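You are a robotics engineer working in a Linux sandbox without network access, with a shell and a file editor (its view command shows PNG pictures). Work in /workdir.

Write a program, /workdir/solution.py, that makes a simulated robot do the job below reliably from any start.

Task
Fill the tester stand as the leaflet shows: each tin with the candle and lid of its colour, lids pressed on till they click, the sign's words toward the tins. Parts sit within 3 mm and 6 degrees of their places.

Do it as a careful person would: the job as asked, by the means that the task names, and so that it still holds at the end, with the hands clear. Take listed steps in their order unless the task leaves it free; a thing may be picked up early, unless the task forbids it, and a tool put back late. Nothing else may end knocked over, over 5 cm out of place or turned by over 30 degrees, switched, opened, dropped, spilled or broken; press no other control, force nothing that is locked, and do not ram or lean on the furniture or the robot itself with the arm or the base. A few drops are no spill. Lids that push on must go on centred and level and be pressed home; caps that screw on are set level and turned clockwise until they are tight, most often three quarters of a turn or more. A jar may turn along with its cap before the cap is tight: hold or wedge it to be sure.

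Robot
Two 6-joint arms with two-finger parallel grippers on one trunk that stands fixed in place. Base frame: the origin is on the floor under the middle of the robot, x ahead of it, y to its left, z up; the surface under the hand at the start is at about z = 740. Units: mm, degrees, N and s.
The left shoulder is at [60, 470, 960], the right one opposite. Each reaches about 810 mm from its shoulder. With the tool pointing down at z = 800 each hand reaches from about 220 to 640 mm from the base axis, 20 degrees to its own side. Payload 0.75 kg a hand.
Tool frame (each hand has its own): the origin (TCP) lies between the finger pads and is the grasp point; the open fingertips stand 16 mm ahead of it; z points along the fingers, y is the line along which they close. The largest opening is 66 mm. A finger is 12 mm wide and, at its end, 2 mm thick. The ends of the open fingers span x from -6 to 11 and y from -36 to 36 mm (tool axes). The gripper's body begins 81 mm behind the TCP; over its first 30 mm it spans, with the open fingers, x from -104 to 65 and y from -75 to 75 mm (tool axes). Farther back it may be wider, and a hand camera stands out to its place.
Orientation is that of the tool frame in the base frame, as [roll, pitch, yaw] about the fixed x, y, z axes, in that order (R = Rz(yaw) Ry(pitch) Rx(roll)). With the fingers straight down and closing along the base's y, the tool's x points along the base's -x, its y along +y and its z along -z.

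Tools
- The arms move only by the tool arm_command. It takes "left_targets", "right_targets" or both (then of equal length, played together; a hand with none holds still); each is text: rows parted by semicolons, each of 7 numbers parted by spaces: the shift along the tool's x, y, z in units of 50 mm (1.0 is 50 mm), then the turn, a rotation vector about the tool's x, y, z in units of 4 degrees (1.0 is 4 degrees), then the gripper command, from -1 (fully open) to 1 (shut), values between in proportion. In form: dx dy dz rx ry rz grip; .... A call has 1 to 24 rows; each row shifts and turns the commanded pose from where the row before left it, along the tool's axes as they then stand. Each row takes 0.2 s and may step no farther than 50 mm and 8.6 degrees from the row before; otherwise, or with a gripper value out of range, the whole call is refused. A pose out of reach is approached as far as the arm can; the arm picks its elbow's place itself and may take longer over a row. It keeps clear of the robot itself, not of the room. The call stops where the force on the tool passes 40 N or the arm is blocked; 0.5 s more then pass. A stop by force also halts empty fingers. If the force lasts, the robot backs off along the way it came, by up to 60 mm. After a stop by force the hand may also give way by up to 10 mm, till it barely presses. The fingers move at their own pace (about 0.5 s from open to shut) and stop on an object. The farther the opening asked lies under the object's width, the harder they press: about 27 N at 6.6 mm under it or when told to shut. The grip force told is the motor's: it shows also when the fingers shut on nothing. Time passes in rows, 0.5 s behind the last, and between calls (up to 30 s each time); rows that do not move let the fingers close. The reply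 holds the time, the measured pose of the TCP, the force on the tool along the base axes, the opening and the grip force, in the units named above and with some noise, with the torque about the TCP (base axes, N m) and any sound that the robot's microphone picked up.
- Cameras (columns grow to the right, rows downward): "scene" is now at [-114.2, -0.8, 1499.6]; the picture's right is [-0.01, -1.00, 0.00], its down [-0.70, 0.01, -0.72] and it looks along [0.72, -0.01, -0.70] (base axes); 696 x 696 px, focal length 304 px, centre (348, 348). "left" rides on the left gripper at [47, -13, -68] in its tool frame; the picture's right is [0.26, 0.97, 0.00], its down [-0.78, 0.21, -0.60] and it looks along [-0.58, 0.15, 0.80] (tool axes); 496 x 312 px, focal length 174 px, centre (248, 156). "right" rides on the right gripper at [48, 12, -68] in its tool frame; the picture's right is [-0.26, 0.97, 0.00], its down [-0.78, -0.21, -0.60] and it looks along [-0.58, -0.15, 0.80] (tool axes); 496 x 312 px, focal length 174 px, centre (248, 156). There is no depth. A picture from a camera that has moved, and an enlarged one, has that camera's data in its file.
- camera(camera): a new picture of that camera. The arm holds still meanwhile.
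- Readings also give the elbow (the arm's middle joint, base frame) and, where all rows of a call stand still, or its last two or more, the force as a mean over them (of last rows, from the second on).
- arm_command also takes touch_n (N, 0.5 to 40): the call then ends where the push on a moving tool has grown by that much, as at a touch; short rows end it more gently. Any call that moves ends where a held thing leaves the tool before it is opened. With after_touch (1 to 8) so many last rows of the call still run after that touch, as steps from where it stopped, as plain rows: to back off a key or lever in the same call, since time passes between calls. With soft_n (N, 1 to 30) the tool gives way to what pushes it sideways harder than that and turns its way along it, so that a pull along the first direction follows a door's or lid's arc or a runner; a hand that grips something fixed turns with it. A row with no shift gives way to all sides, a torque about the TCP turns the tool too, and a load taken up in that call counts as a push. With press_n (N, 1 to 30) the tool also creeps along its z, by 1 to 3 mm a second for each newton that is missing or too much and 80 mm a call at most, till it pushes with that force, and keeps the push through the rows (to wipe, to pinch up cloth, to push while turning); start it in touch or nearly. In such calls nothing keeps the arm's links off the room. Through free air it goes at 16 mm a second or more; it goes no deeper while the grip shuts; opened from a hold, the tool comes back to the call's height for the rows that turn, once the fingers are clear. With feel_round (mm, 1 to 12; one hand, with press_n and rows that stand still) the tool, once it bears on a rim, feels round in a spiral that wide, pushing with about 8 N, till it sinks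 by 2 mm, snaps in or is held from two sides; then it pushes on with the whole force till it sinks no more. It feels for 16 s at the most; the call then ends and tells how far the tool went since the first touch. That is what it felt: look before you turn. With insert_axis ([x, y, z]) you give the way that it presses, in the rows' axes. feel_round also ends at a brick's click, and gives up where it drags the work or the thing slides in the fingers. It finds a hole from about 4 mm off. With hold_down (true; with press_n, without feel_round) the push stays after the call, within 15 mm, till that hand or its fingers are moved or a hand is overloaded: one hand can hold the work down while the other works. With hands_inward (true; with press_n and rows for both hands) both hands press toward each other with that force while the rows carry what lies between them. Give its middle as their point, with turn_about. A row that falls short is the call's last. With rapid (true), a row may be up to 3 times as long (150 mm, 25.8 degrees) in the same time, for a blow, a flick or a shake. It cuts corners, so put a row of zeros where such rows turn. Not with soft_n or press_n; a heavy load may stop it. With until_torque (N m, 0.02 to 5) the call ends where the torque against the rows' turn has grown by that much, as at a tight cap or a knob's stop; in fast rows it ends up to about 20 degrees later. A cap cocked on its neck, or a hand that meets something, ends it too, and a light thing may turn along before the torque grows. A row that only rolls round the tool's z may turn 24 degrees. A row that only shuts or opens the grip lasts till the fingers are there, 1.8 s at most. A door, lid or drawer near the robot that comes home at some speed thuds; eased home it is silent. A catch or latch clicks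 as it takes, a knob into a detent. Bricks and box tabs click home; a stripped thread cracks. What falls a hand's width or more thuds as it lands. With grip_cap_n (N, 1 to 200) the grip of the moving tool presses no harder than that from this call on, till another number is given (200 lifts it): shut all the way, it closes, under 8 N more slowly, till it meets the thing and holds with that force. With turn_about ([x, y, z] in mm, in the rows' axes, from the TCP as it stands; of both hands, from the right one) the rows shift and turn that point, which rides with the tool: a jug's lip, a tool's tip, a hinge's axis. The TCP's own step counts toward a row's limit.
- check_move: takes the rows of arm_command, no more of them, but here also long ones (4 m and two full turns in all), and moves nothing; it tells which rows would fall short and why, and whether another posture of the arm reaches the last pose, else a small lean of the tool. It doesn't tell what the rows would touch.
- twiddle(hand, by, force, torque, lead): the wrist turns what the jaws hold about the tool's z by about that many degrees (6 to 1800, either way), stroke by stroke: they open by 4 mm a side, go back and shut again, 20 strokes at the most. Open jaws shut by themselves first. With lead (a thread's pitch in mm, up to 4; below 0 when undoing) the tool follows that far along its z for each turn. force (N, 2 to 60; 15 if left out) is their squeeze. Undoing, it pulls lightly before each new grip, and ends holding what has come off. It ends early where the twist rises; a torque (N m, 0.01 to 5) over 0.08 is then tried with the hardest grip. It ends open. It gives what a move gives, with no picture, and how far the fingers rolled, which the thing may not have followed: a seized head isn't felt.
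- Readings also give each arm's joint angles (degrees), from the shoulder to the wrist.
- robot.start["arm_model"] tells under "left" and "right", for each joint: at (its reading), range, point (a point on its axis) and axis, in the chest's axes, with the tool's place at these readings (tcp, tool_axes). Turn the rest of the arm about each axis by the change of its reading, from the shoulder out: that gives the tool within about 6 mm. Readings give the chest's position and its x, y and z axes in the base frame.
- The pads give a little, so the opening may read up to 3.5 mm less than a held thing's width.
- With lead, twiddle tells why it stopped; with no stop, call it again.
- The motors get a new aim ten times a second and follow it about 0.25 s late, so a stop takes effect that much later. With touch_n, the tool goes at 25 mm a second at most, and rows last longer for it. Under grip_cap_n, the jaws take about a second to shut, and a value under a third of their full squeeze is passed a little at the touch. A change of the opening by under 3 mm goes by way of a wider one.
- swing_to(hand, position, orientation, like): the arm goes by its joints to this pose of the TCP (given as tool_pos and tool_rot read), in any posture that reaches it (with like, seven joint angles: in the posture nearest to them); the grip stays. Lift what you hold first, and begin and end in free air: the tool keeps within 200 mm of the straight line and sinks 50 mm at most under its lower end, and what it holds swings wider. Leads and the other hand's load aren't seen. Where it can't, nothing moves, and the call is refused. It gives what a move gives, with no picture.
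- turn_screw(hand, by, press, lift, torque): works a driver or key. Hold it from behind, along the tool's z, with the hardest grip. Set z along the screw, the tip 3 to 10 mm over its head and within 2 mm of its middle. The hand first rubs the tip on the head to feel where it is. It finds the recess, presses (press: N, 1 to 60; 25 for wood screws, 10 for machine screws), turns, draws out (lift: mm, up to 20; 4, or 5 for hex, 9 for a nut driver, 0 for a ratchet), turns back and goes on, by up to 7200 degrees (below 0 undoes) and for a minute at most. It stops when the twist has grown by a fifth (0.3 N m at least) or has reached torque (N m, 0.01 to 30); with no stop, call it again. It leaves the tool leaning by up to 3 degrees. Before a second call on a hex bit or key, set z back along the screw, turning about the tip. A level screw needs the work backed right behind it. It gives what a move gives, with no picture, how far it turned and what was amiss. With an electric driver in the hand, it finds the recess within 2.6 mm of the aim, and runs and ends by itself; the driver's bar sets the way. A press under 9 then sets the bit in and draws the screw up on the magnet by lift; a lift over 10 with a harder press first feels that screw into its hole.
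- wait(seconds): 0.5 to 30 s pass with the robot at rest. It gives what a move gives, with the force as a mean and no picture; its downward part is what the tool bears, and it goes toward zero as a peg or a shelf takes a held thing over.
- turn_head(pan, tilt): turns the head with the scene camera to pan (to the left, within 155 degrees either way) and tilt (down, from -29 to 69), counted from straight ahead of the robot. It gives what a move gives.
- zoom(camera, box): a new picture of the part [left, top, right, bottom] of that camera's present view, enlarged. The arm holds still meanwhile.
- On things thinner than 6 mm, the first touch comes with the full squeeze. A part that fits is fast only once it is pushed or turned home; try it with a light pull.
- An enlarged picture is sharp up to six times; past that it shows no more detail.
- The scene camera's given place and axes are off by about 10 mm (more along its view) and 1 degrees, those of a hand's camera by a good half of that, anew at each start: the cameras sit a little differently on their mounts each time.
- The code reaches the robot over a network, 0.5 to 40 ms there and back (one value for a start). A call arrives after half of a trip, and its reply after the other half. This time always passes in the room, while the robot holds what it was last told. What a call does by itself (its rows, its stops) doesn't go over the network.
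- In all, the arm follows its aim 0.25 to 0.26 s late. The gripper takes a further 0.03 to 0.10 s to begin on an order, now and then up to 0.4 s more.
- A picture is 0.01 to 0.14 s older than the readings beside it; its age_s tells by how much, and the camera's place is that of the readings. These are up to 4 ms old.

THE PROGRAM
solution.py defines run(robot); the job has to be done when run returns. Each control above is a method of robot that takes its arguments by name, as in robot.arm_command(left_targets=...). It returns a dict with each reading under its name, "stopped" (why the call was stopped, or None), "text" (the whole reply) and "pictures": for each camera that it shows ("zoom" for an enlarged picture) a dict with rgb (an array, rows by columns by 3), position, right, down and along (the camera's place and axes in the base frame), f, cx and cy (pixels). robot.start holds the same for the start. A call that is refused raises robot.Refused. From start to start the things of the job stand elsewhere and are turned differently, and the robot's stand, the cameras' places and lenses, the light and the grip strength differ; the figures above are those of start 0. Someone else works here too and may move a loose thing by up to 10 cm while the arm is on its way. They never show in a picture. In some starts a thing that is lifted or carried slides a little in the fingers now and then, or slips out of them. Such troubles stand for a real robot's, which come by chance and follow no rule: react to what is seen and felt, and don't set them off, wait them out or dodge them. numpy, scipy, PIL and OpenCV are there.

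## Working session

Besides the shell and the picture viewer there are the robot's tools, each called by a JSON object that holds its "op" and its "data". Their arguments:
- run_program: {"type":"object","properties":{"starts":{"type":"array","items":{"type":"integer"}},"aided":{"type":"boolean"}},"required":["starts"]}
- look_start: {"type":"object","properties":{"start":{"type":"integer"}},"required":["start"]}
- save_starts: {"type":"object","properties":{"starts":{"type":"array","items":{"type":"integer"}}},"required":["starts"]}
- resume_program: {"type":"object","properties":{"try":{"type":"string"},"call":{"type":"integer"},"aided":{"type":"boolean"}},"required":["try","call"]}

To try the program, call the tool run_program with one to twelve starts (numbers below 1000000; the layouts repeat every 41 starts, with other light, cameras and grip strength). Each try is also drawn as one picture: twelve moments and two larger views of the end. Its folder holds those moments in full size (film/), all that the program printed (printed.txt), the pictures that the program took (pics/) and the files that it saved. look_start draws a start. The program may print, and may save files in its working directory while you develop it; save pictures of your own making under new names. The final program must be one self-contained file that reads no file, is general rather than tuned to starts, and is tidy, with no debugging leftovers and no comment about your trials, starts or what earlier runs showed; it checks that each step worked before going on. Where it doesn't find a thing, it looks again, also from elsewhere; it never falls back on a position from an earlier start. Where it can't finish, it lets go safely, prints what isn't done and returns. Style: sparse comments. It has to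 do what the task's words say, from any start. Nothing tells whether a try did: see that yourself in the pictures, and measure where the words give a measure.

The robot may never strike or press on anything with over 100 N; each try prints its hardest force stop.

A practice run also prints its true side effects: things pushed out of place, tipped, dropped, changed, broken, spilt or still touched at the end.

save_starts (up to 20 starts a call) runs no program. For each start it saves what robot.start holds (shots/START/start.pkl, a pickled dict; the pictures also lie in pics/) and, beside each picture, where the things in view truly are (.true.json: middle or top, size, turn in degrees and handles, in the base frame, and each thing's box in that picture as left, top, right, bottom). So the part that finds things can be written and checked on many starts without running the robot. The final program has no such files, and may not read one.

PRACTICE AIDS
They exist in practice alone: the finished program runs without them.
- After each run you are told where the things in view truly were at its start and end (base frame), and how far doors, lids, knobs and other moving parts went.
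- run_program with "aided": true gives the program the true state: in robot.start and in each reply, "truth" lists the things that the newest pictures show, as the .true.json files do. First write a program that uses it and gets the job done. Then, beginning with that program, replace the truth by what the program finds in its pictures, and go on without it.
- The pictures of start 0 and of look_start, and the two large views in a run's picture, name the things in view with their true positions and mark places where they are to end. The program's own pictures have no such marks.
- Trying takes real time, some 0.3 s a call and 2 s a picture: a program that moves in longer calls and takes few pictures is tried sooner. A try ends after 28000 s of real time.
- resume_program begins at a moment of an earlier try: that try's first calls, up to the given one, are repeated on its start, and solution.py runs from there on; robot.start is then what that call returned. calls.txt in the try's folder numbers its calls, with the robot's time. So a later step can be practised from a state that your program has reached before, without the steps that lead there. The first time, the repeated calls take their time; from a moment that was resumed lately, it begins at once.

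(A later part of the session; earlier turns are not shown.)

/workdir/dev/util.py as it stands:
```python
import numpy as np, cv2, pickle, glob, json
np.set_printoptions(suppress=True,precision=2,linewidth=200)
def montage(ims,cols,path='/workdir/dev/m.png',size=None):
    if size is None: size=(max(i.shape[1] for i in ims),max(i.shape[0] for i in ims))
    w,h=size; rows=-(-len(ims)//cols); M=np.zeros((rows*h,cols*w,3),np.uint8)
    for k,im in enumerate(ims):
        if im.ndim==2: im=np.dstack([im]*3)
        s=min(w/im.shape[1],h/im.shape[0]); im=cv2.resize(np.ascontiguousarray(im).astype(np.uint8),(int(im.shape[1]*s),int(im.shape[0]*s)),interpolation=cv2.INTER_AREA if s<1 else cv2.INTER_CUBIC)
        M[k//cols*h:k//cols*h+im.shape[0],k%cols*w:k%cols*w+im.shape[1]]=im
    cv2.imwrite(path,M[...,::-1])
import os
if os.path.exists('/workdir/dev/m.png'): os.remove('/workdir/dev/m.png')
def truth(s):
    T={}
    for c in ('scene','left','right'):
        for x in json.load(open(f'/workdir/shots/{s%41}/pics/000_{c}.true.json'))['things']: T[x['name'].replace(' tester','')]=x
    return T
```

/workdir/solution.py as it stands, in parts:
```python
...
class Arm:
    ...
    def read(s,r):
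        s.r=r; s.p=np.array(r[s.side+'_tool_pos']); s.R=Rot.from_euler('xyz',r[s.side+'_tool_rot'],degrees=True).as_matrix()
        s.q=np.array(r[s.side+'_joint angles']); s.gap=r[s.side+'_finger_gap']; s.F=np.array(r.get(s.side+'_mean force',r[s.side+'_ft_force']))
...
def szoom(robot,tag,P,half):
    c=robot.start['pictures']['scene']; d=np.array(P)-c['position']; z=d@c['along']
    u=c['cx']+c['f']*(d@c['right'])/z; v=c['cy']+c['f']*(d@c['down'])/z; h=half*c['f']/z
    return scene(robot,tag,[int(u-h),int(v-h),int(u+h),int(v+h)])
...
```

```bash
mkdir -p /workdir/src; cd /workdir/src; cat > a_base.py <<'EOF'
"""Fills the candle tester stand: tins, then candles, then lids, then the sign.

Poses are 4x4 matrices in mm. The kit's parts are tracked by fitting their edges to the pictures,
which also tells where each hand truly is.
"""
import itertools

import cv2
import numpy as np
from scipy.spatial.transform import Rotation

TABLE_Z = 740.0
BOARD_Z = 749.0
BOARD_HALF = np.array([310.0, 130.0])
COLOURS = ('pink', 'purple', 'green')  # left to right on the leaflet, slot at the back
SIZES = {'tin': (26.0, 36.0), 'candle': (23.5, 24.0), 'lid': (28.5, 12.0)}  # radius, height
LID_FILLET = 1.5
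STAND_HALF = (106.0, 50.0)
STAND_TOP = 24.0
CHAMFER = 1.5
POCKETS = {c: np.array([68.0 * (i - 1), -14.0]) for i, c in enumerate(COLOURS)}
POCKET_RADIUS = 26.6
POCKET_FLOOR = 12.0
SLOT_Y = 36.0
SLOT_HALF = (28.6, 2.3)
SLOT_FLOOR = 8.0
SIGN_HALF = (28.0, 2.0)
SIGN_HEIGHT = 70.0
FULL_GAP = 66.0
PINCH = np.array([4.1, 0.0, 15.0])  # where the toed-in fingertips meet, in the tool frame
EX, EY, EZ = np.eye(3)


class Setback(Exception):
    """A step did not work out and may be tried again."""


def turn(vector):
    return cv2.Rodrigues(np.radians(np.asarray(vector, float)))[0]


def turn_vector(R):
    return Rotation.from_matrix(R[:3, :3]).as_rotvec(degrees=True)


def pose(p=(0, 0, 0), R=None):
    T = np.eye(4)
    T[:3, 3] = p
    if R is not None:
        T[:3, :3] = R[:3, :3]
    return T


def inv(T):
    return pose(-T[:3, :3].T @ T[:3, 3], T[:3, :3].T)


def apply(T, X):
    return np.asarray(X, float) @ T[:3, :3].T + T[:3, 3]


def shifted(T, d):
    return pose(T[:3, 3] + d, T)


def nudged(T, x):
    return pose(T[:3, 3] + x[:3], turn(x[3:]) @ T[:3, :3])


def offset(A, B):
    """The nudge that takes B to A."""
    return np.r_[A[:3, 3] - B[:3, 3], turn_vector(A[:3, :3] @ B[:3, :3].T)]


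def norm(v):
    return np.linalg.norm(v, axis=-1)


def unit(v):
    return v / (np.linalg.norm(v, axis=-1, keepdims=True) + 1e-12)


def angle(a, b):
    return np.degrees(np.arccos(np.clip(unit(a) @ unit(b), -1, 1)))


def align(a, b):
    return turn(unit(np.cross(a, b)) * angle(a, b))


def wrap(degrees):
    return (degrees + 180) % 360 - 180


def spread(shift, twist, R=np.eye(3)):
    """Covariance of a nudge, from its deviations along and about the axes R."""
    C = np.zeros((6, 6))
    for k, s in ((0, shift), (3, twist)):
        C[k:k + 3, k:k + 3] = R[:3, :3] @ np.diag(np.ones(3) * np.square(s)) @ R[:3, :3].T
    return C
EOF
cat > b_things.py <<'EOF'
PINK, PURPLE, GREEN, WOOD, GREY, BLACK, ANY = range(7)


def edge_rows(X, tangent, inward, material, outline=True, shade=0, weight=1.0):
    """Edge samples: point, step to the next one, direction to the inside, and the inside's look."""
    E = np.empty((len(X), 13))
    E[:, :3], E[:, 3:6], E[:, 6:9] = X, tangent, inward
    E[:, 9:] = material, outline, shade, weight
    return E


def segment(a, b, inward, material, step=1.5, **look):
    a, b = np.asarray(a, float), np.asarray(b, float)
    n = max(2, int(norm(b - a) / step))
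    return edge_rows(a + (np.arange(n)[:, None] + 0.5) / n * (b - a), (b - a) / n, inward, material, **look)


def rectangle(centre, u, v, material, **look):
    centre = np.asarray(centre, float)
    return [segment(centre + a - b, centre + a + b, -unit(a), material, **look)
            for a, b in ((u, v), (-u, v), (v, u), (-v, u))]


def spokes(n):
    a = np.arange(n) * 2 * np.pi / n
    return np.c_[np.cos(a), np.sin(a), np.zeros(n)]


RING = spokes(120)
RING_STEP = np.cross(EZ, RING) * 2 * np.pi / len(RING)


def box_edges(lo, hi, eye, material, creases=True, bottom=True):
    lo, hi = np.asarray(lo, float), np.asarray(hi, float)
    out = []
    for i, j in itertools.combinations(range(3), 2):
        for si, sj in itertools.product((-1, 1), repeat=2):
            a, b, inward, facing = lo.copy(), hi.copy(), np.zeros(3), 0
            for k, s in ((i, si), (j, sj)):
                a[k] = b[k] = hi[k] if s > 0 else lo[k]
                inward[k] = -s
                facing += s * (eye[k] - a[k]) > 0
            if (facing == 1 or (facing == 2 and creases)) and (bottom or inward[2] <= 0):
                out.append(segment(a, b, inward, material, outline=facing == 1))
    return out


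def box_solid(lo, hi):
    """Convex solids are rows (n, d) of planes, with n.x + d < 0 inside."""
    return np.r_[np.c_[np.eye(3), -np.asarray(hi, float)], np.c_[-np.eye(3), lo]]


def hidden_by(solid, eye, X, margin):
    start = solid[:, :3] @ eye + solid[:, 3] - margin
    rate = (X - eye) @ solid[:, :3].T
    rate[np.abs(rate) < 1e-9] = 1e-9
    t = -start / rate
    return np.where(rate < 0, t, 0).max(1) < np.where(rate > 0, t, 1).min(1).clip(max=1)


class Thing:
    kind = colour = None

    def __init__(self, T):
        self.T = T

    @property
    def p(self):
        return self.T[:3, 3]

    @property
    def axis(self):
        return self.T[:3, 2]

    @property
    def name(self):
        return f'{self.colour} {self.kind}' if self.colour else self.kind

    def distance(self, X):
        return (apply(inv(self.T), X) @ self.solid[:, :3].T + self.solid[:, 3]).max(-1)


class Board(Thing):
    kind = 'board'
    solid = box_solid([*-BOARD_HALF, TABLE_Z - BOARD_Z], [*BOARD_HALF, 0])

    def edges(self, eye):
        return rectangle([0, 0, 0], BOARD_HALF[0] * EX, BOARD_HALF[1] * EY, GREY, step=4)


class Round(Thing):
    """A tin, candle or lid; the origin is the middle of its underside."""

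    def __init__(self, kind, colour, T):
        super().__init__(T)
        self.kind, self.colour = kind, colour
        self.radius, self.height = SIZES[kind]
        self.material = COLOURS.index(colour)
        self.solid = np.r_[np.c_[spokes(24), np.full(24, -self.radius)], [[0, 0, 1, -self.height], [0, 0, -1, 0]]]

    @property
    def middle(self):
        return self.p + self.axis * self.height / 2

    def edges(self, eye):
        r, h, paint = self.radius, self.height, self.material
        near = RING @ eye > r
        top, step = r * RING + h * EZ, r * RING_STEP
        if self.kind == 'lid':
            core = top - LID_FILLET * (RING + EZ)
            ray = eye - core
            top = core + LID_FILLET * unit(np.abs(ray[:, 2:]) * RING + np.abs((ray * RING).sum(1))[:, None] * EZ)
        out = []
        for rim, up, facing in ((top, EZ, eye[2] > h), (r * RING, -EZ, eye[2] < 0)):
            hollow = self.kind == ('tin' if up[2] > 0 else 'lid')
            if not facing:
                out.append(edge_rows(rim, step, -RING - up, paint)[near])
            elif hollow:
                out.append(edge_rows(rim - 0.3 * RING, step, -RING - up, ANY, outline=False, weight=0.4)[~near])
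                out.append(edge_rows(rim, step, RING - up, paint)[near])
            else:
                out.append(edge_rows(rim, step, -RING - up, paint)[~near])
                if self.kind == 'candle':
                    out.append(edge_rows(rim, step, up - RING, paint, outline=False, shade=1)[near])
        if norm(eye[:2]) > r:
            for sign in (-1, 1):
                n = turn(sign * np.degrees(np.arccos(r / norm(eye[:2]))) * EZ) @ unit(eye * [1, 1, 0])
                out.append(segment(r * n + EZ, r * n + (h - 1.5) * EZ, -n, paint))
        return out


class Stand(Thing):
    kind = 'stand'
    corners = ([-STAND_HALF[0], -STAND_HALF[1], 2.0], [*STAND_HALF, STAND_TOP])
    solid = box_solid(*corners)

    def edges(self, eye):
        out = box_edges(*self.corners, eye, WOOD, bottom=False)
        lip = STAND_TOP - CHAMFER
        for paint, (x, y) in enumerate(POCKETS.values()):
            ring, step = POCKET_RADIUS * RING + [x, y, 0], POCKET_RADIUS * RING_STEP
            far = (unit(eye - ring) * RING).sum(1) < -0.15
            out.append(edge_rows(ring + lip * EZ, step, -RING - EZ, WOOD, outline=False, shade=-1)[far])
            floor = ring + POCKET_FLOOR * EZ
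            mouth = floor + (eye - floor) * (lip - POCKET_FLOOR) / max(eye[2] - POCKET_FLOOR, 1)
            seen = far & (norm(mouth[:, :2] - [x, y]) < POCKET_RADIUS - 2)
            out.append(edge_rows(floor, step, -RING - EZ, WOOD, outline=False, shade=1, weight=0.4)[seen])
            if eye[1] < -STAND_HALF[1] - 0.25 * norm(eye - [x, -STAND_HALF[1], 13]):
                out += rectangle([x, -STAND_HALF[1], 13], 30 * EX, 7.5 * EZ, paint, weight=0.4)
        centre = np.array([0, SLOT_Y, lip])
        for E in rectangle(centre, SLOT_HALF[0] * EX, SLOT_HALF[1] * EY, ANY, outline=False, shade=-1, weight=0.6):
            low = ((eye - E[:, :3]) * (E[:, 6:9] + EZ)).sum(1) < 0
            E[low, :3] += CHAMFER * (EZ - E[low, 6:9])
            if abs(eye[1] - SLOT_Y) < 2.5 * (eye[2] - STAND_TOP):
                out.append(E)
        return out


class Sign(Thing):
    """The origin is the middle of its lower edge; the words face along -y."""
    kind = 'sign'
    height = SIGN_HEIGHT
    corners = ([-SIGN_HALF[0], -SIGN_HALF[1], 0], [*SIGN_HALF, SIGN_HEIGHT])
    solid = box_solid(*corners)

    @property
    def middle(self):
        return self.p + self.axis * self.height / 2

    def edges(self, eye):
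        return box_edges(*self.corners, eye, BLACK, creases=False)


class Block(Thing):
    """Something that only hides things and is in the way."""
    kind = 'block'

    def __init__(self, T, solid):
        super().__init__(T)
        self.solid = solid

    def edges(self, eye):
        return []


def finger_section(back, gap, side):
    """A finger's corners that far behind its tip: inner and outer on the -x side, then on the +x side."""
    inner, outer = gap / 2 + 0.1 * back, gap / 2 + 1.95 + 0.437 * back
    lo = -0.74 - 0.361 * back
    xy = [(lo, inner), (lo, outer), (9.1 + 0.26 * back, inner), (8.98 + 0.202 * back, outer)]
    return np.array([(x, side * y, 16 - back) for x, y in xy])


def finger_blocks(T, gap):
    out = []
    for side in (-1, 1):
        wedge = np.array([[0, 0, 1, -16], [0, 0, -1, -45], [-1, 0, 0.361, -6.52], [1, 0, 0.25, -13.1],
                          [0, -side, -0.1, gap / 2 + 1.6], [0, side, 0.437, -gap / 2 - 8.94]])
        ys = sorted((side * (gap / 2 + 4), side * (gap / 2 + 38)))
        out += [Block(T, wedge), Block(T, box_solid([-24, ys[0], -90], [31, ys[1], -37]))]
    return out


class Fingers(Thing):
    kind = 'fingers'

    def __init__(self, gap):
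        super().__init__(pose())
        self.gap = gap

    def edges(self, eye):
        out = []
        for side in (-1, 1):
            tip, a, b, c = (finger_section(back, self.gap, side) for back in (0, 2, 36, 55))
            out += [segment(a[0], c[0], EX + side * EY, BLACK, shade=-1),
                    segment(tip[0] + EX, tip[2] - EX, side * EY - EZ, BLACK, step=1, shade=-1, weight=2),
                    segment(a[3], b[3], -EX - side * EY, BLACK, shade=-1)]
        return out
EOF
cat > c_vision.py <<'EOF'
def sample(image, u):
    u = np.asarray(u, np.float32)
    flat = u.reshape(-1, u.shape[-2], 2)
    parts = [cv2.remap(image, flat[k:k + 30000], None, cv2.INTER_LINEAR, borderMode=cv2.BORDER_REPLICATE)
             for k in range(0, len(flat), 30000)]
    return np.concatenate(parts).reshape(u.shape[:-1] + image.shape[2:])


class View:
    def __init__(self, picture):
        self.rgb = np.asarray(picture['rgb'], np.uint8)
        U, _, V = np.linalg.svd(np.array([picture['right'], picture['down'], picture['along']], float).T)
        self.T = pose(picture['position'], U @ V)
        self.f = picture['f']
        self.centre = np.array([picture['cx'], picture['cy']]) - 0.5
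        self.size = np.array(self.rgb.shape[1::-1])
        self.image = cv2.GaussianBlur(self.rgb.astype(np.float32), (0, 0), 0.7)
        hue, sat, value = cv2.split(cv2.cvtColor(self.image, cv2.COLOR_RGB2HSV))
        tinted = (sat > 0.11) & (sat * value > 11)
        masks = [tinted & ((hue > 318) | (hue < 9)), tinted & (hue > 245) & (hue <= 318),
                 tinted & (hue > 80) & (hue < 175), (sat > 0.24) & (hue > 12) & (hue < 55) & (value > 30),
                 (sat < 0.2) & (value > 50) & (value < 215), (value < 95) & (sat * value < 28), value >= 0]
        self.masks = [m.astype(np.float32) for m in masks]
        self.value, self.sat = value, sat

    def project(self, X):
        Y = apply(inv(self.T), X)
        return self.f * Y[..., :2] / np.maximum(Y[..., 2:], 1.0) + self.centre

    def on_plane(self, u, z):
        u = np.asarray(u, float)
        ray = np.concatenate([(u - self.centre) / self.f, np.ones(u.shape[:-1] + (1,))], -1) @ self.T[:3, :3].T
        return self.T[:3, 3] + ray * (z - self.T[2, 3]) / ray[..., 2:]

    def contains(self, u, border=3):
        return ((u > border) & (u < self.size - 1 - border)).all(-1)


class Edges:
    """The edge samples of some things that a view should show, about three pixels apart."""

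    def __init__(self, view, things, blockers):
        eye = view.T[:3, 3]
        parts = [np.vstack([np.empty((0, 13))] + t.edges(apply(inv(t.T), eye))) for t in things]
        for t, E in zip(things, parts):
            E[:, :9] = (E[:, :9].reshape(-1, 3) @ t.T[:3, :3].T).reshape(-1, 9)
            E[:, :3] += t.p
        E = np.vstack(parts)
        owner = np.repeat(np.arange(len(things)), [len(p) for p in parts])
        u = view.project(E[:, :3])
        step = view.project(E[:, :3] + 0.5 * E[:, 3:6]) - view.project(E[:, :3] - 0.5 * E[:, 3:6])
        depth = (E[:, :3] - eye) @ view.T[:3, 2]
        keep = np.diff(np.floor(np.cumsum(np.minimum(norm(step) / 3, 1))), prepend=0) > 0
        index = np.flatnonzero(keep & view.contains(u) & (depth > 15))
        for b in blockers:
            margin = -0.5 if b.kind == 'board' else 2.0 * norm(b.p - eye) / view.f
            margin = min(margin, 0.8) if b.kind == 'stand' else margin
            hidden = hidden_by(b.solid, apply(inv(b.T), eye), apply(inv(b.T), E[index, :3]), margin)
            if b in things:
                hidden &= owner[index] != things.index(b)
            index = index[~hidden]
        E, depth = E[index], depth[index, None]
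        self.view, self.X, self.u, self.owner = view, E[:, :3], u[index], owner[index]
        self.material, self.outline, self.shade, self.weight = E[:, 9].astype(int), E[:, 10] > 0, E[:, 11], E[:, 12]
        self.tangent = unit(step[index])
        n = self.tangent[:, ::-1] * [-1, 1]
        inward = view.project(self.X + 0.3 * E[:, 6:9]) - self.u
        self.normal = n * np.where((inward * n).sum(1) > 0, -1, 1)[:, None]
        along = -(self.normal * (self.u - view.centre)).sum(1, keepdims=True)
        self.gradient = np.c_[view.f * self.normal, along] / depth @ view.T[:3, :3].T

    def masks_at(self, masks, u):
        out = np.zeros(u.shape[:-1], np.float32)
        for m in np.unique(self.material):
            out[self.material == m] = sample(masks[m], u[self.material == m])
        return out

    def candidates(self, reach):
        """Where along each outward normal the picture has edges, and how well these suit."""
        s = np.arange(-reach - 1, reach + 1.01, 0.5)
        u = self.u[:, None] + s[:, None] * self.normal[:, None]
        profile = sum(sample(self.view.image, u + k * self.tangent[:, None]) for k in (-1.2, 0, 1.2)) / 3
        change = profile[:, 2:] - profile[:, :-2]
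        g = norm(change)
        a, b, c = g[:, :-2], g[:, 1:-1], g[:, 2:]
        where = s[2:-2] + (0.25 * (a - c) / np.minimum(a - 2 * b + c, -1e-6)).clip(-0.5, 0.5)
        u, n = u[:, 2:-2], self.normal[:, None]
        inside = np.maximum(*(self.masks_at(self.view.masks, u - k * n) for k in (1.2, 2.2)))
        outside = self.masks_at(self.view.masks, u + 3 * n) * self.outline[:, None]
        quality = ((b >= a) & (b > c) & (b > 3.5)) * b / (b + 12) * (0.08 + 0.92 * inside) * (1 - 0.5 * outside)
        return where, quality * (self.shade[:, None] * change[:, 1:-1].sum(2) <= 0)


class Fit:
    """How well the edges of each thing were found, and how sure the poses are."""

    def __init__(self):
        self.share, self.count, self.cov = {}, {}, {}

    def found(self, thing, share=0.5, count=15):
        return self.share.get(thing, 0) >= share and self.count.get(thing, 0) >= count

    def total(self):
        return sum(self.count.values())


def refine(view, things, blockers, free, reaches=(6, 3, 2), priors=None):
    """Moves the view and things in `free` (a dict of covariances) till the edges match the picture."""
    bodies = list(free)
    priors = {b: (priors or {}).get(b, b.T) for b in bodies}
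    information = np.zeros((6 * len(bodies),) * 2)
    for k, b in enumerate(bodies):
        information[6 * k:6 * k + 6, 6 * k:6 * k + 6] = np.linalg.inv(free[b])
    fit = Fit()
    for reach in reaches:
        E = Edges(view, things, blockers)
        if len(E.X) < 6:
            return Fit()
        where, quality = E.candidates(reach)
        J = np.hstack([np.c_[E.gradient, np.radians(np.cross(E.X - b.T[:3, 3], E.gradient))]
                       * (-1 if b is view else (E.owner == things.index(b))[:, None]) for b in bodies])
        pull = information @ np.concatenate([offset(priors[b], b.T) for b in bodies])
        x, rows = np.zeros(J.shape[1]), np.arange(len(J))
        for scale in np.geomspace(0.6 * reach, max(0.2 * reach, 0.6), 5):
            match = quality / (1 + ((where - (J @ x)[:, None]) / scale) ** 2)
            best = match.argmax(1)
            d = where[rows, best]
            w = E.weight * match[rows, best] / (1 + ((d - J @ x) / (2 * scale)) ** 2) / scale ** 2
            H = J.T @ (J * w[:, None]) + information
            x = np.linalg.solve(H, J.T @ (w * d) + pull)
        for k, b in enumerate(bodies):
            b.T = nudged(b.T, x[6 * k:6 * k + 6])
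    good = (np.abs(d - J @ x) < 1.0) & (quality[rows, best] > 0.15)
    cov = np.linalg.inv(H)
    fit.cov = {b: cov[6 * k:6 * k + 6, 6 * k:6 * k + 6] for k, b in enumerate(bodies)}
    for k, t in enumerate(things):
        mine = E.owner == k
        fit.count[t] = int(good[mine].sum())
        fit.share[t] = (E.weight * good)[mine].sum() / max(E.weight[mine].sum(), 1)
    fit.E, fit.good, fit.res = E, good, d - J @ x  #DBG
    return fit


def rough_poses(view, things, blockers, body, cov, tries=1500, keep=3):
    """Poses of the view or of a thing, drawn from cov, at which the outlines enclose the right colours."""
    E = Edges(view, things, blockers)
    if E.outline.sum() < 6:
        return []
    weight = E.outline / np.sqrt(np.bincount(E.owner, E.outline)[E.owner] + 20)
    index = np.flatnonzero(E.outline)
    index = index[::1 + len(index) // 300]
    X, normal, weight, E.material = E.X[index], E.normal[index, None], weight[index], E.material[index]
    origin, sign = body.T[:3, 3], -1 if body is view else 1
    random = np.random.default_rng(0)
    root = np.linalg.cholesky(cov)

    def score(x, blur):
        masks = {m: cv2.GaussianBlur(view.masks[m], (0, 0), blur) for m in np.unique(E.material)}
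        R = Rotation.from_rotvec(sign * x[:, 3:], degrees=True).as_matrix()
        u = view.project(np.einsum('kij,nj->nki', R, X - origin) + origin + sign * x[:, :3])
        contrast = E.masks_at(masks, u - 1.3 * blur * normal) - E.masks_at(masks, u + 1.3 * blur * normal)
        return weight @ contrast

    x = random.normal(size=(tries, 6)) @ root.T * random.uniform(0.3, 1.5, (tries, 1))
    for blur, scale, count in ((4, 0.3, 20), (2.5, 0.12, 10), (1.5, 0.05, keep)):
        best = x[np.argsort(-score(x, blur))[:count]]
        x = np.r_[best, np.repeat(best, 30, 0) + scale * random.normal(size=(30 * count, 6)) @ root.T]
    return [nudged(body.T, b) for b in best]


def search(view, things, blockers, body, free, reaches=(5, 3, 2)):
    """Like refine, where `body` may be far from where it is thought to be."""
    priors = {b: b.T for b in free}
    results = []
    for start in [body.T] + rough_poses(view, things, blockers, body, free[body]):
        for b in free:
            b.T = priors[b]
        body.T = start
        fit = refine(view, things, blockers, free, reaches, priors)
        merit = sum(fit.count[t] * fit.share[t] for t in fit.count)
        results.append((merit, fit, {b: b.T for b in free}))
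    _, fit, poses = max(results, key=lambda r: r[0])
    for b in free:
        b.T = poses[b]
    return fit
EOF
cd ../dev; cat > build.py <<'EOF'
import glob,sys
def text(debug):
    out=[]
    for f in sorted(glob.glob('/workdir/src/*.py')):
        if 'debug' in f and not debug: continue
        L=[l for l in open(f).read().rstrip('\n').split('\n') if debug or '#DBG' not in l]
        out.append('\n'.join(L))
    return '\n\n\n'.join(out)+'\n'
if __name__=='__main__':
    t=text('final' not in sys.argv)
    for a in sys.argv[1:]:
        if a.endswith('.py'): t+='\n\n'+open(a).read()
    open('/workdir/solution.py','w').write(t); compile(t,'s','exec'); print(len(t.split('\n')),'lines')
EOF
cat > lib.py <<'EOF'
from util import *
import build
open('/workdir/dev/_all.py','w').write(build.text(True))
from _all import *
def overlay(view,fit,k=2,im=None):
    if im is None: im=cv2.resize(view.rgb,None,fx=k,fy=k,interpolation=cv2.INTER_CUBIC)
    if hasattr(fit,'E'):
      for u,g in zip((fit.E.u+.5)*k-.5,fit.good): cv2.circle(im,(int(round(u[0])),int(round(u[1]))),1,(0,255,255) if g else (255,0,0),-1)
    return im
def true_world(s):
    T=truth(s); out=[]
    b=T['grey kit board']; out.append(Board(pose([*b['centre'][:2],749],turn([0,0,b['yaw']]))))
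    b=T['tester stand']; out.append(Stand(pose([*b['centre'][:2],749],turn([0,0,b['yaw']]))))
    b=T['scent sign']; out.append(Sign(pose([*b['centre'][:2],751],turn([0,0,b['yaw']]))))
    for c in COLOURS:
        for k in SIZES:
            b=T[c+' '+k]
            if not b['tilt']: out.append(Round(k,c,pose([*b['centre'][:2],b['foot_top_z'][0]])))
    return out
EOF
cat > t7.py <<'EOF'
from lib import *
import time
ims=[]; DATA=[]
for s in (5,19,2):
    L=pickle.load(open(f'../runs/004_start{s}/log.pkl','rb'))
    for side in ('right','left'):
        l=[l for l in L if l['side']==side and l['tag']=='fing'][0]
        v=View(l['pic']); v.T=inv(pose(l['p'],l['R']))@v.T; T0=v.T; F=Fingers(66)
        fit=search(v,[F],[],v,{v:spread([4,4,7],.45,v.T)}); M=v.T
        print(s,side,offset(M,T0),fit.share[F],np.sqrt(np.diag(fit.cov[v])))
        for l in L:
            if l['side']!=side or l['tag']=='fing': continue
            W=true_world(s); read=pose(l['p'],l['R']); v=View(l['pic']); v.T=read@M
            t0=time.time()
            fit=search(v,W,W+finger_blocks(read,66),v,{v:spread(7,3)})
            free={v:spread(7,3)}; free.update({t:spread([.5,.5,.1],.1) for t in W[2:]})
            fit=refine(v,W,W+finger_blocks(v.T@inv(M),66),free,(3,2,2))
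            true=v.T@inv(M); o=offset(true,read)
            DATA.append((s,side,l['q'],read,true,fit.cov[v],l['tag']))
            if s==5: print(l['tag'],l['q'].round(),o[:3].round(1),(read[:3,:3].T@o[3:]).round(1),fit.total(),'%.2f %.1fs'%(fit.good.mean(),time.time()-t0))
            if s==5 and side=='right': ims.append(overlay(v,fit))
pickle.dump(DATA,open('armdata.pkl','wb'))
montage([ims[i] for i in (1,4,6,8)],2)
EOF
python3 t7.py | tr -s ' '
```

```text
5 right [ 7.28 -0.84 -5.08 -0.17 -0.12 0.57] 1.0 [0.22 0.37 0.28 0.16 0.19 0.15]
cal [46. 36. 0. 56. -0. 88. -0.] [ 2.5 -4.2 0.5] [ 0.4 2.5 -1.9] 564 0.88 0.2s
cal [46. 49. 0. 47. 0. 84. 0.] [ 1.8 -4.5 0.4] [ 0.4 2.6 -2. ] 608 0.94 0.2s
cal [46. 49. 0. 48. 0. 84. 45.] [ 1.8 -4.8 0.1] [ 2.1 1.3 -1.9] 503 0.89 0.2s
cal [ 46. 49. 0. 48. 0. 84. -45.] [ 1.5 -4.4 0.3] [-1.6 2.2 -2. ] 695 0.93 0.2s
cal [ 46. 48. 0. 48. 0. 84. -90.] [ 0.9 -4.7 0.5] [-2.6 0.5 -2. ] 509 0.93 0.2s
cal [46. 38. 0. 74. 0. 53. -0.] [ 2.3 -3.9 -2. ] [ 0.1 2.4 -2.4] 746 0.89 0.2s
cal [46. 37. 0. 81. -0. 32. 0.] [ 1.7 -2.1 -4.3] [ 0.2 2.4 -2.4] 605 0.96 0.1s
cal [46. 32. 0. 91. -0. 28. 0.] [ 2.1 -2.3 -4.2] [-0.2 2.3 -2.6] 746 0.90 0.2s
cal [ 46. 22. 0. 113. 4. 0. -4.] [ 1.2 1.6 -5.1] [-0.4 2.6 -2.5] 715 0.84 0.2s
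cal [46. 20. 0. 98. 0. 62. -0.] [ 2.8 -3.2 0.9] [ 0.4 2.6 -2.2] 565 0.86 0.2s
cal [ 46. 7. 0. 124. -0. 19. 0.] [ 3. -2.1 -3.5] [-0.3 2.5 -2.6] 502 0.82 0.2s
cal [46. 49. 0. 48. 0. 84. 0.] [ 1.9 -4.5 0.5] [ 0.4 2.5 -2. ] 607 0.94 0.2s
step [46. 48. 0. 54. 0. 81. 0.] [ 2. -4.3 0.5] [ 0.4 2.6 -2. ] 627 0.95 0.2s
step [46. 48. 0. 48. 0. 83. 0.] [ 2.3 -4.5 0.2] [ 0.4 2.5 -2. ] 607 0.95 0.2s
step [48. 49. 0. 48. 0. 84. 1.] [ 1.9 -4.7 0.5] [ 0.5 2.6 -2. ] 633 0.94 0.2s
step [47. 49. 0. 48. 0. 84. 0.] [ 2. -4.5 0.5] [ 0.4 2.5 -2. ] 618 0.94 0.2s
step [46. 49. 0. 49. 0. 82. 0.] [ 1.8 -4.5 0.5] [ 0.4 2.5 -2. ] 625 0.95 0.2s
step [46. 49. 0. 48. 0. 84. 0.] [ 1.9 -4.5 0.4] [ 0.4 2.5 -2. ] 612 0.94 0.2s
5 left [-7.97 1.85 6.35 -0.1 0.32 -0.48] 0.9432624113475178 [0.13 0.21 0.17 0.12 0.15 0.09]
cal [49. 45. 0. 39. 0. 96. -0.] [0.3 0.3 0.9] [0.9 0. 6. ] 642 0.92 0.2s
cal [49. 63. 0. 19. -0. 97. 0.] [ 0.4 -0.1 0.9] [ 0.9 -0.1 6.1] 683 0.97 0.2s
cal [ 49. 64. 0. 18. -0. 98. -45.] [ 0. -0.2 2.1] [ 0.6 -0.5 6.1] 556 0.95 0.1s
cal [49. 64. 0. 18. 0. 98. 45.] [0.4 0.1 1.1] [0.7 0.4 6. ] 529 0.94 0.2s
cal [49. 64. 0. 19. 0. 97. 90.] [1. 0.8 1.3] [0.1 1. 6. ] 589 0.93 0.1s
cal [49. 44. 0. 63. 0. 58. -0.] [0.3 0.3 1.2] [0.6 0.1 5.6] 581 0.98 0.2s
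cal [49. 42. 0. 71. 0. 37. -0.] [0.8 0.5 1.2] [0.2 0. 5.4] 458 0.97 0.1s
cal [49. 37. 0. 81. -0. 32. 0.] [0.9 0.7 1.2] [0.4 0.1 5.4] 522 0.97 0.1s
cal [ 49. 26. 0. 105. -4. 3. 4.] [1.3 1.7 1.3] [0.1 0.2 5.4] 542 0.89 0.1s
cal [49. 25. 0. 90. 0. 66. 0.] [-0.2 -0.3 0.8] [0.8 0.1 5.5] 635 0.84 0.2s
cal [ 49. 11. 0. 118. -0. 21. 0.] [0.7 1.2 0.6] [ 0.3 -0. 5.3] 634 0.90 0.2s
cal [49. 63. 0. 20. 0. 97. -0.] [ 0.4 -0.2 1. ] [0.8 0. 6.1] 685 0.97 0.2s
step [49. 59. 0. 34. 0. 91. -0.] [ 0.2 -0.2 1.2] [0.9 0.1 6. ] 674 0.96 0.2s
step [49. 64. 0. 18. 0. 98. -0.] [ 0.2 -0.2 0.9] [ 0.9 -0. 6.1] 692 0.97 0.2s
step [ 48. 66. 0. 15. 0. 100. -1.] [0.8 0. 1.1] [0.9 0. 6.2] 694 0.98 0.2s
step [ 48. 67. 0. 13. 0. 101. -0.] [0.5 0.1 1.1] [0.8 0. 6.2] 690 0.97 0.2s
step [49. 66. 0. 21. 0. 96. -0.] [ 0.4 -0.1 1. ] [0.8 0.1 6.1] 677 0.97 0.2s
step [ 49. 66. 0. 16. 0. 100. -0.] [ 0.4 -0.1 1. ] [ 0.8 -0. 6.1] 690 0.97 0.2s
19 right [-0.55 -1.69 -0.43 0.77 -0.44 0.5 ] 0.9402985074626866 [0.18 0.3 0.23 0.15 0.17 0.12]
19 left [-0.6 2.94 6.77 0.22 0.42 0.05] 0.9928571428571429 [0.13 0.25 0.19 0.13 0.15 0.11]
2 right [-8.81 -4.9 12.72 0.15 0.64 0.61] 1.0 [0.1 0.18 0.14 0.11 0.12 0.08]
2 left [ 2.08 -3.07 11.01 -0.16 -0.5 0.2 ] 1.0 [0.13 0.26 0.2 0.13 0.14 0.12]
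```

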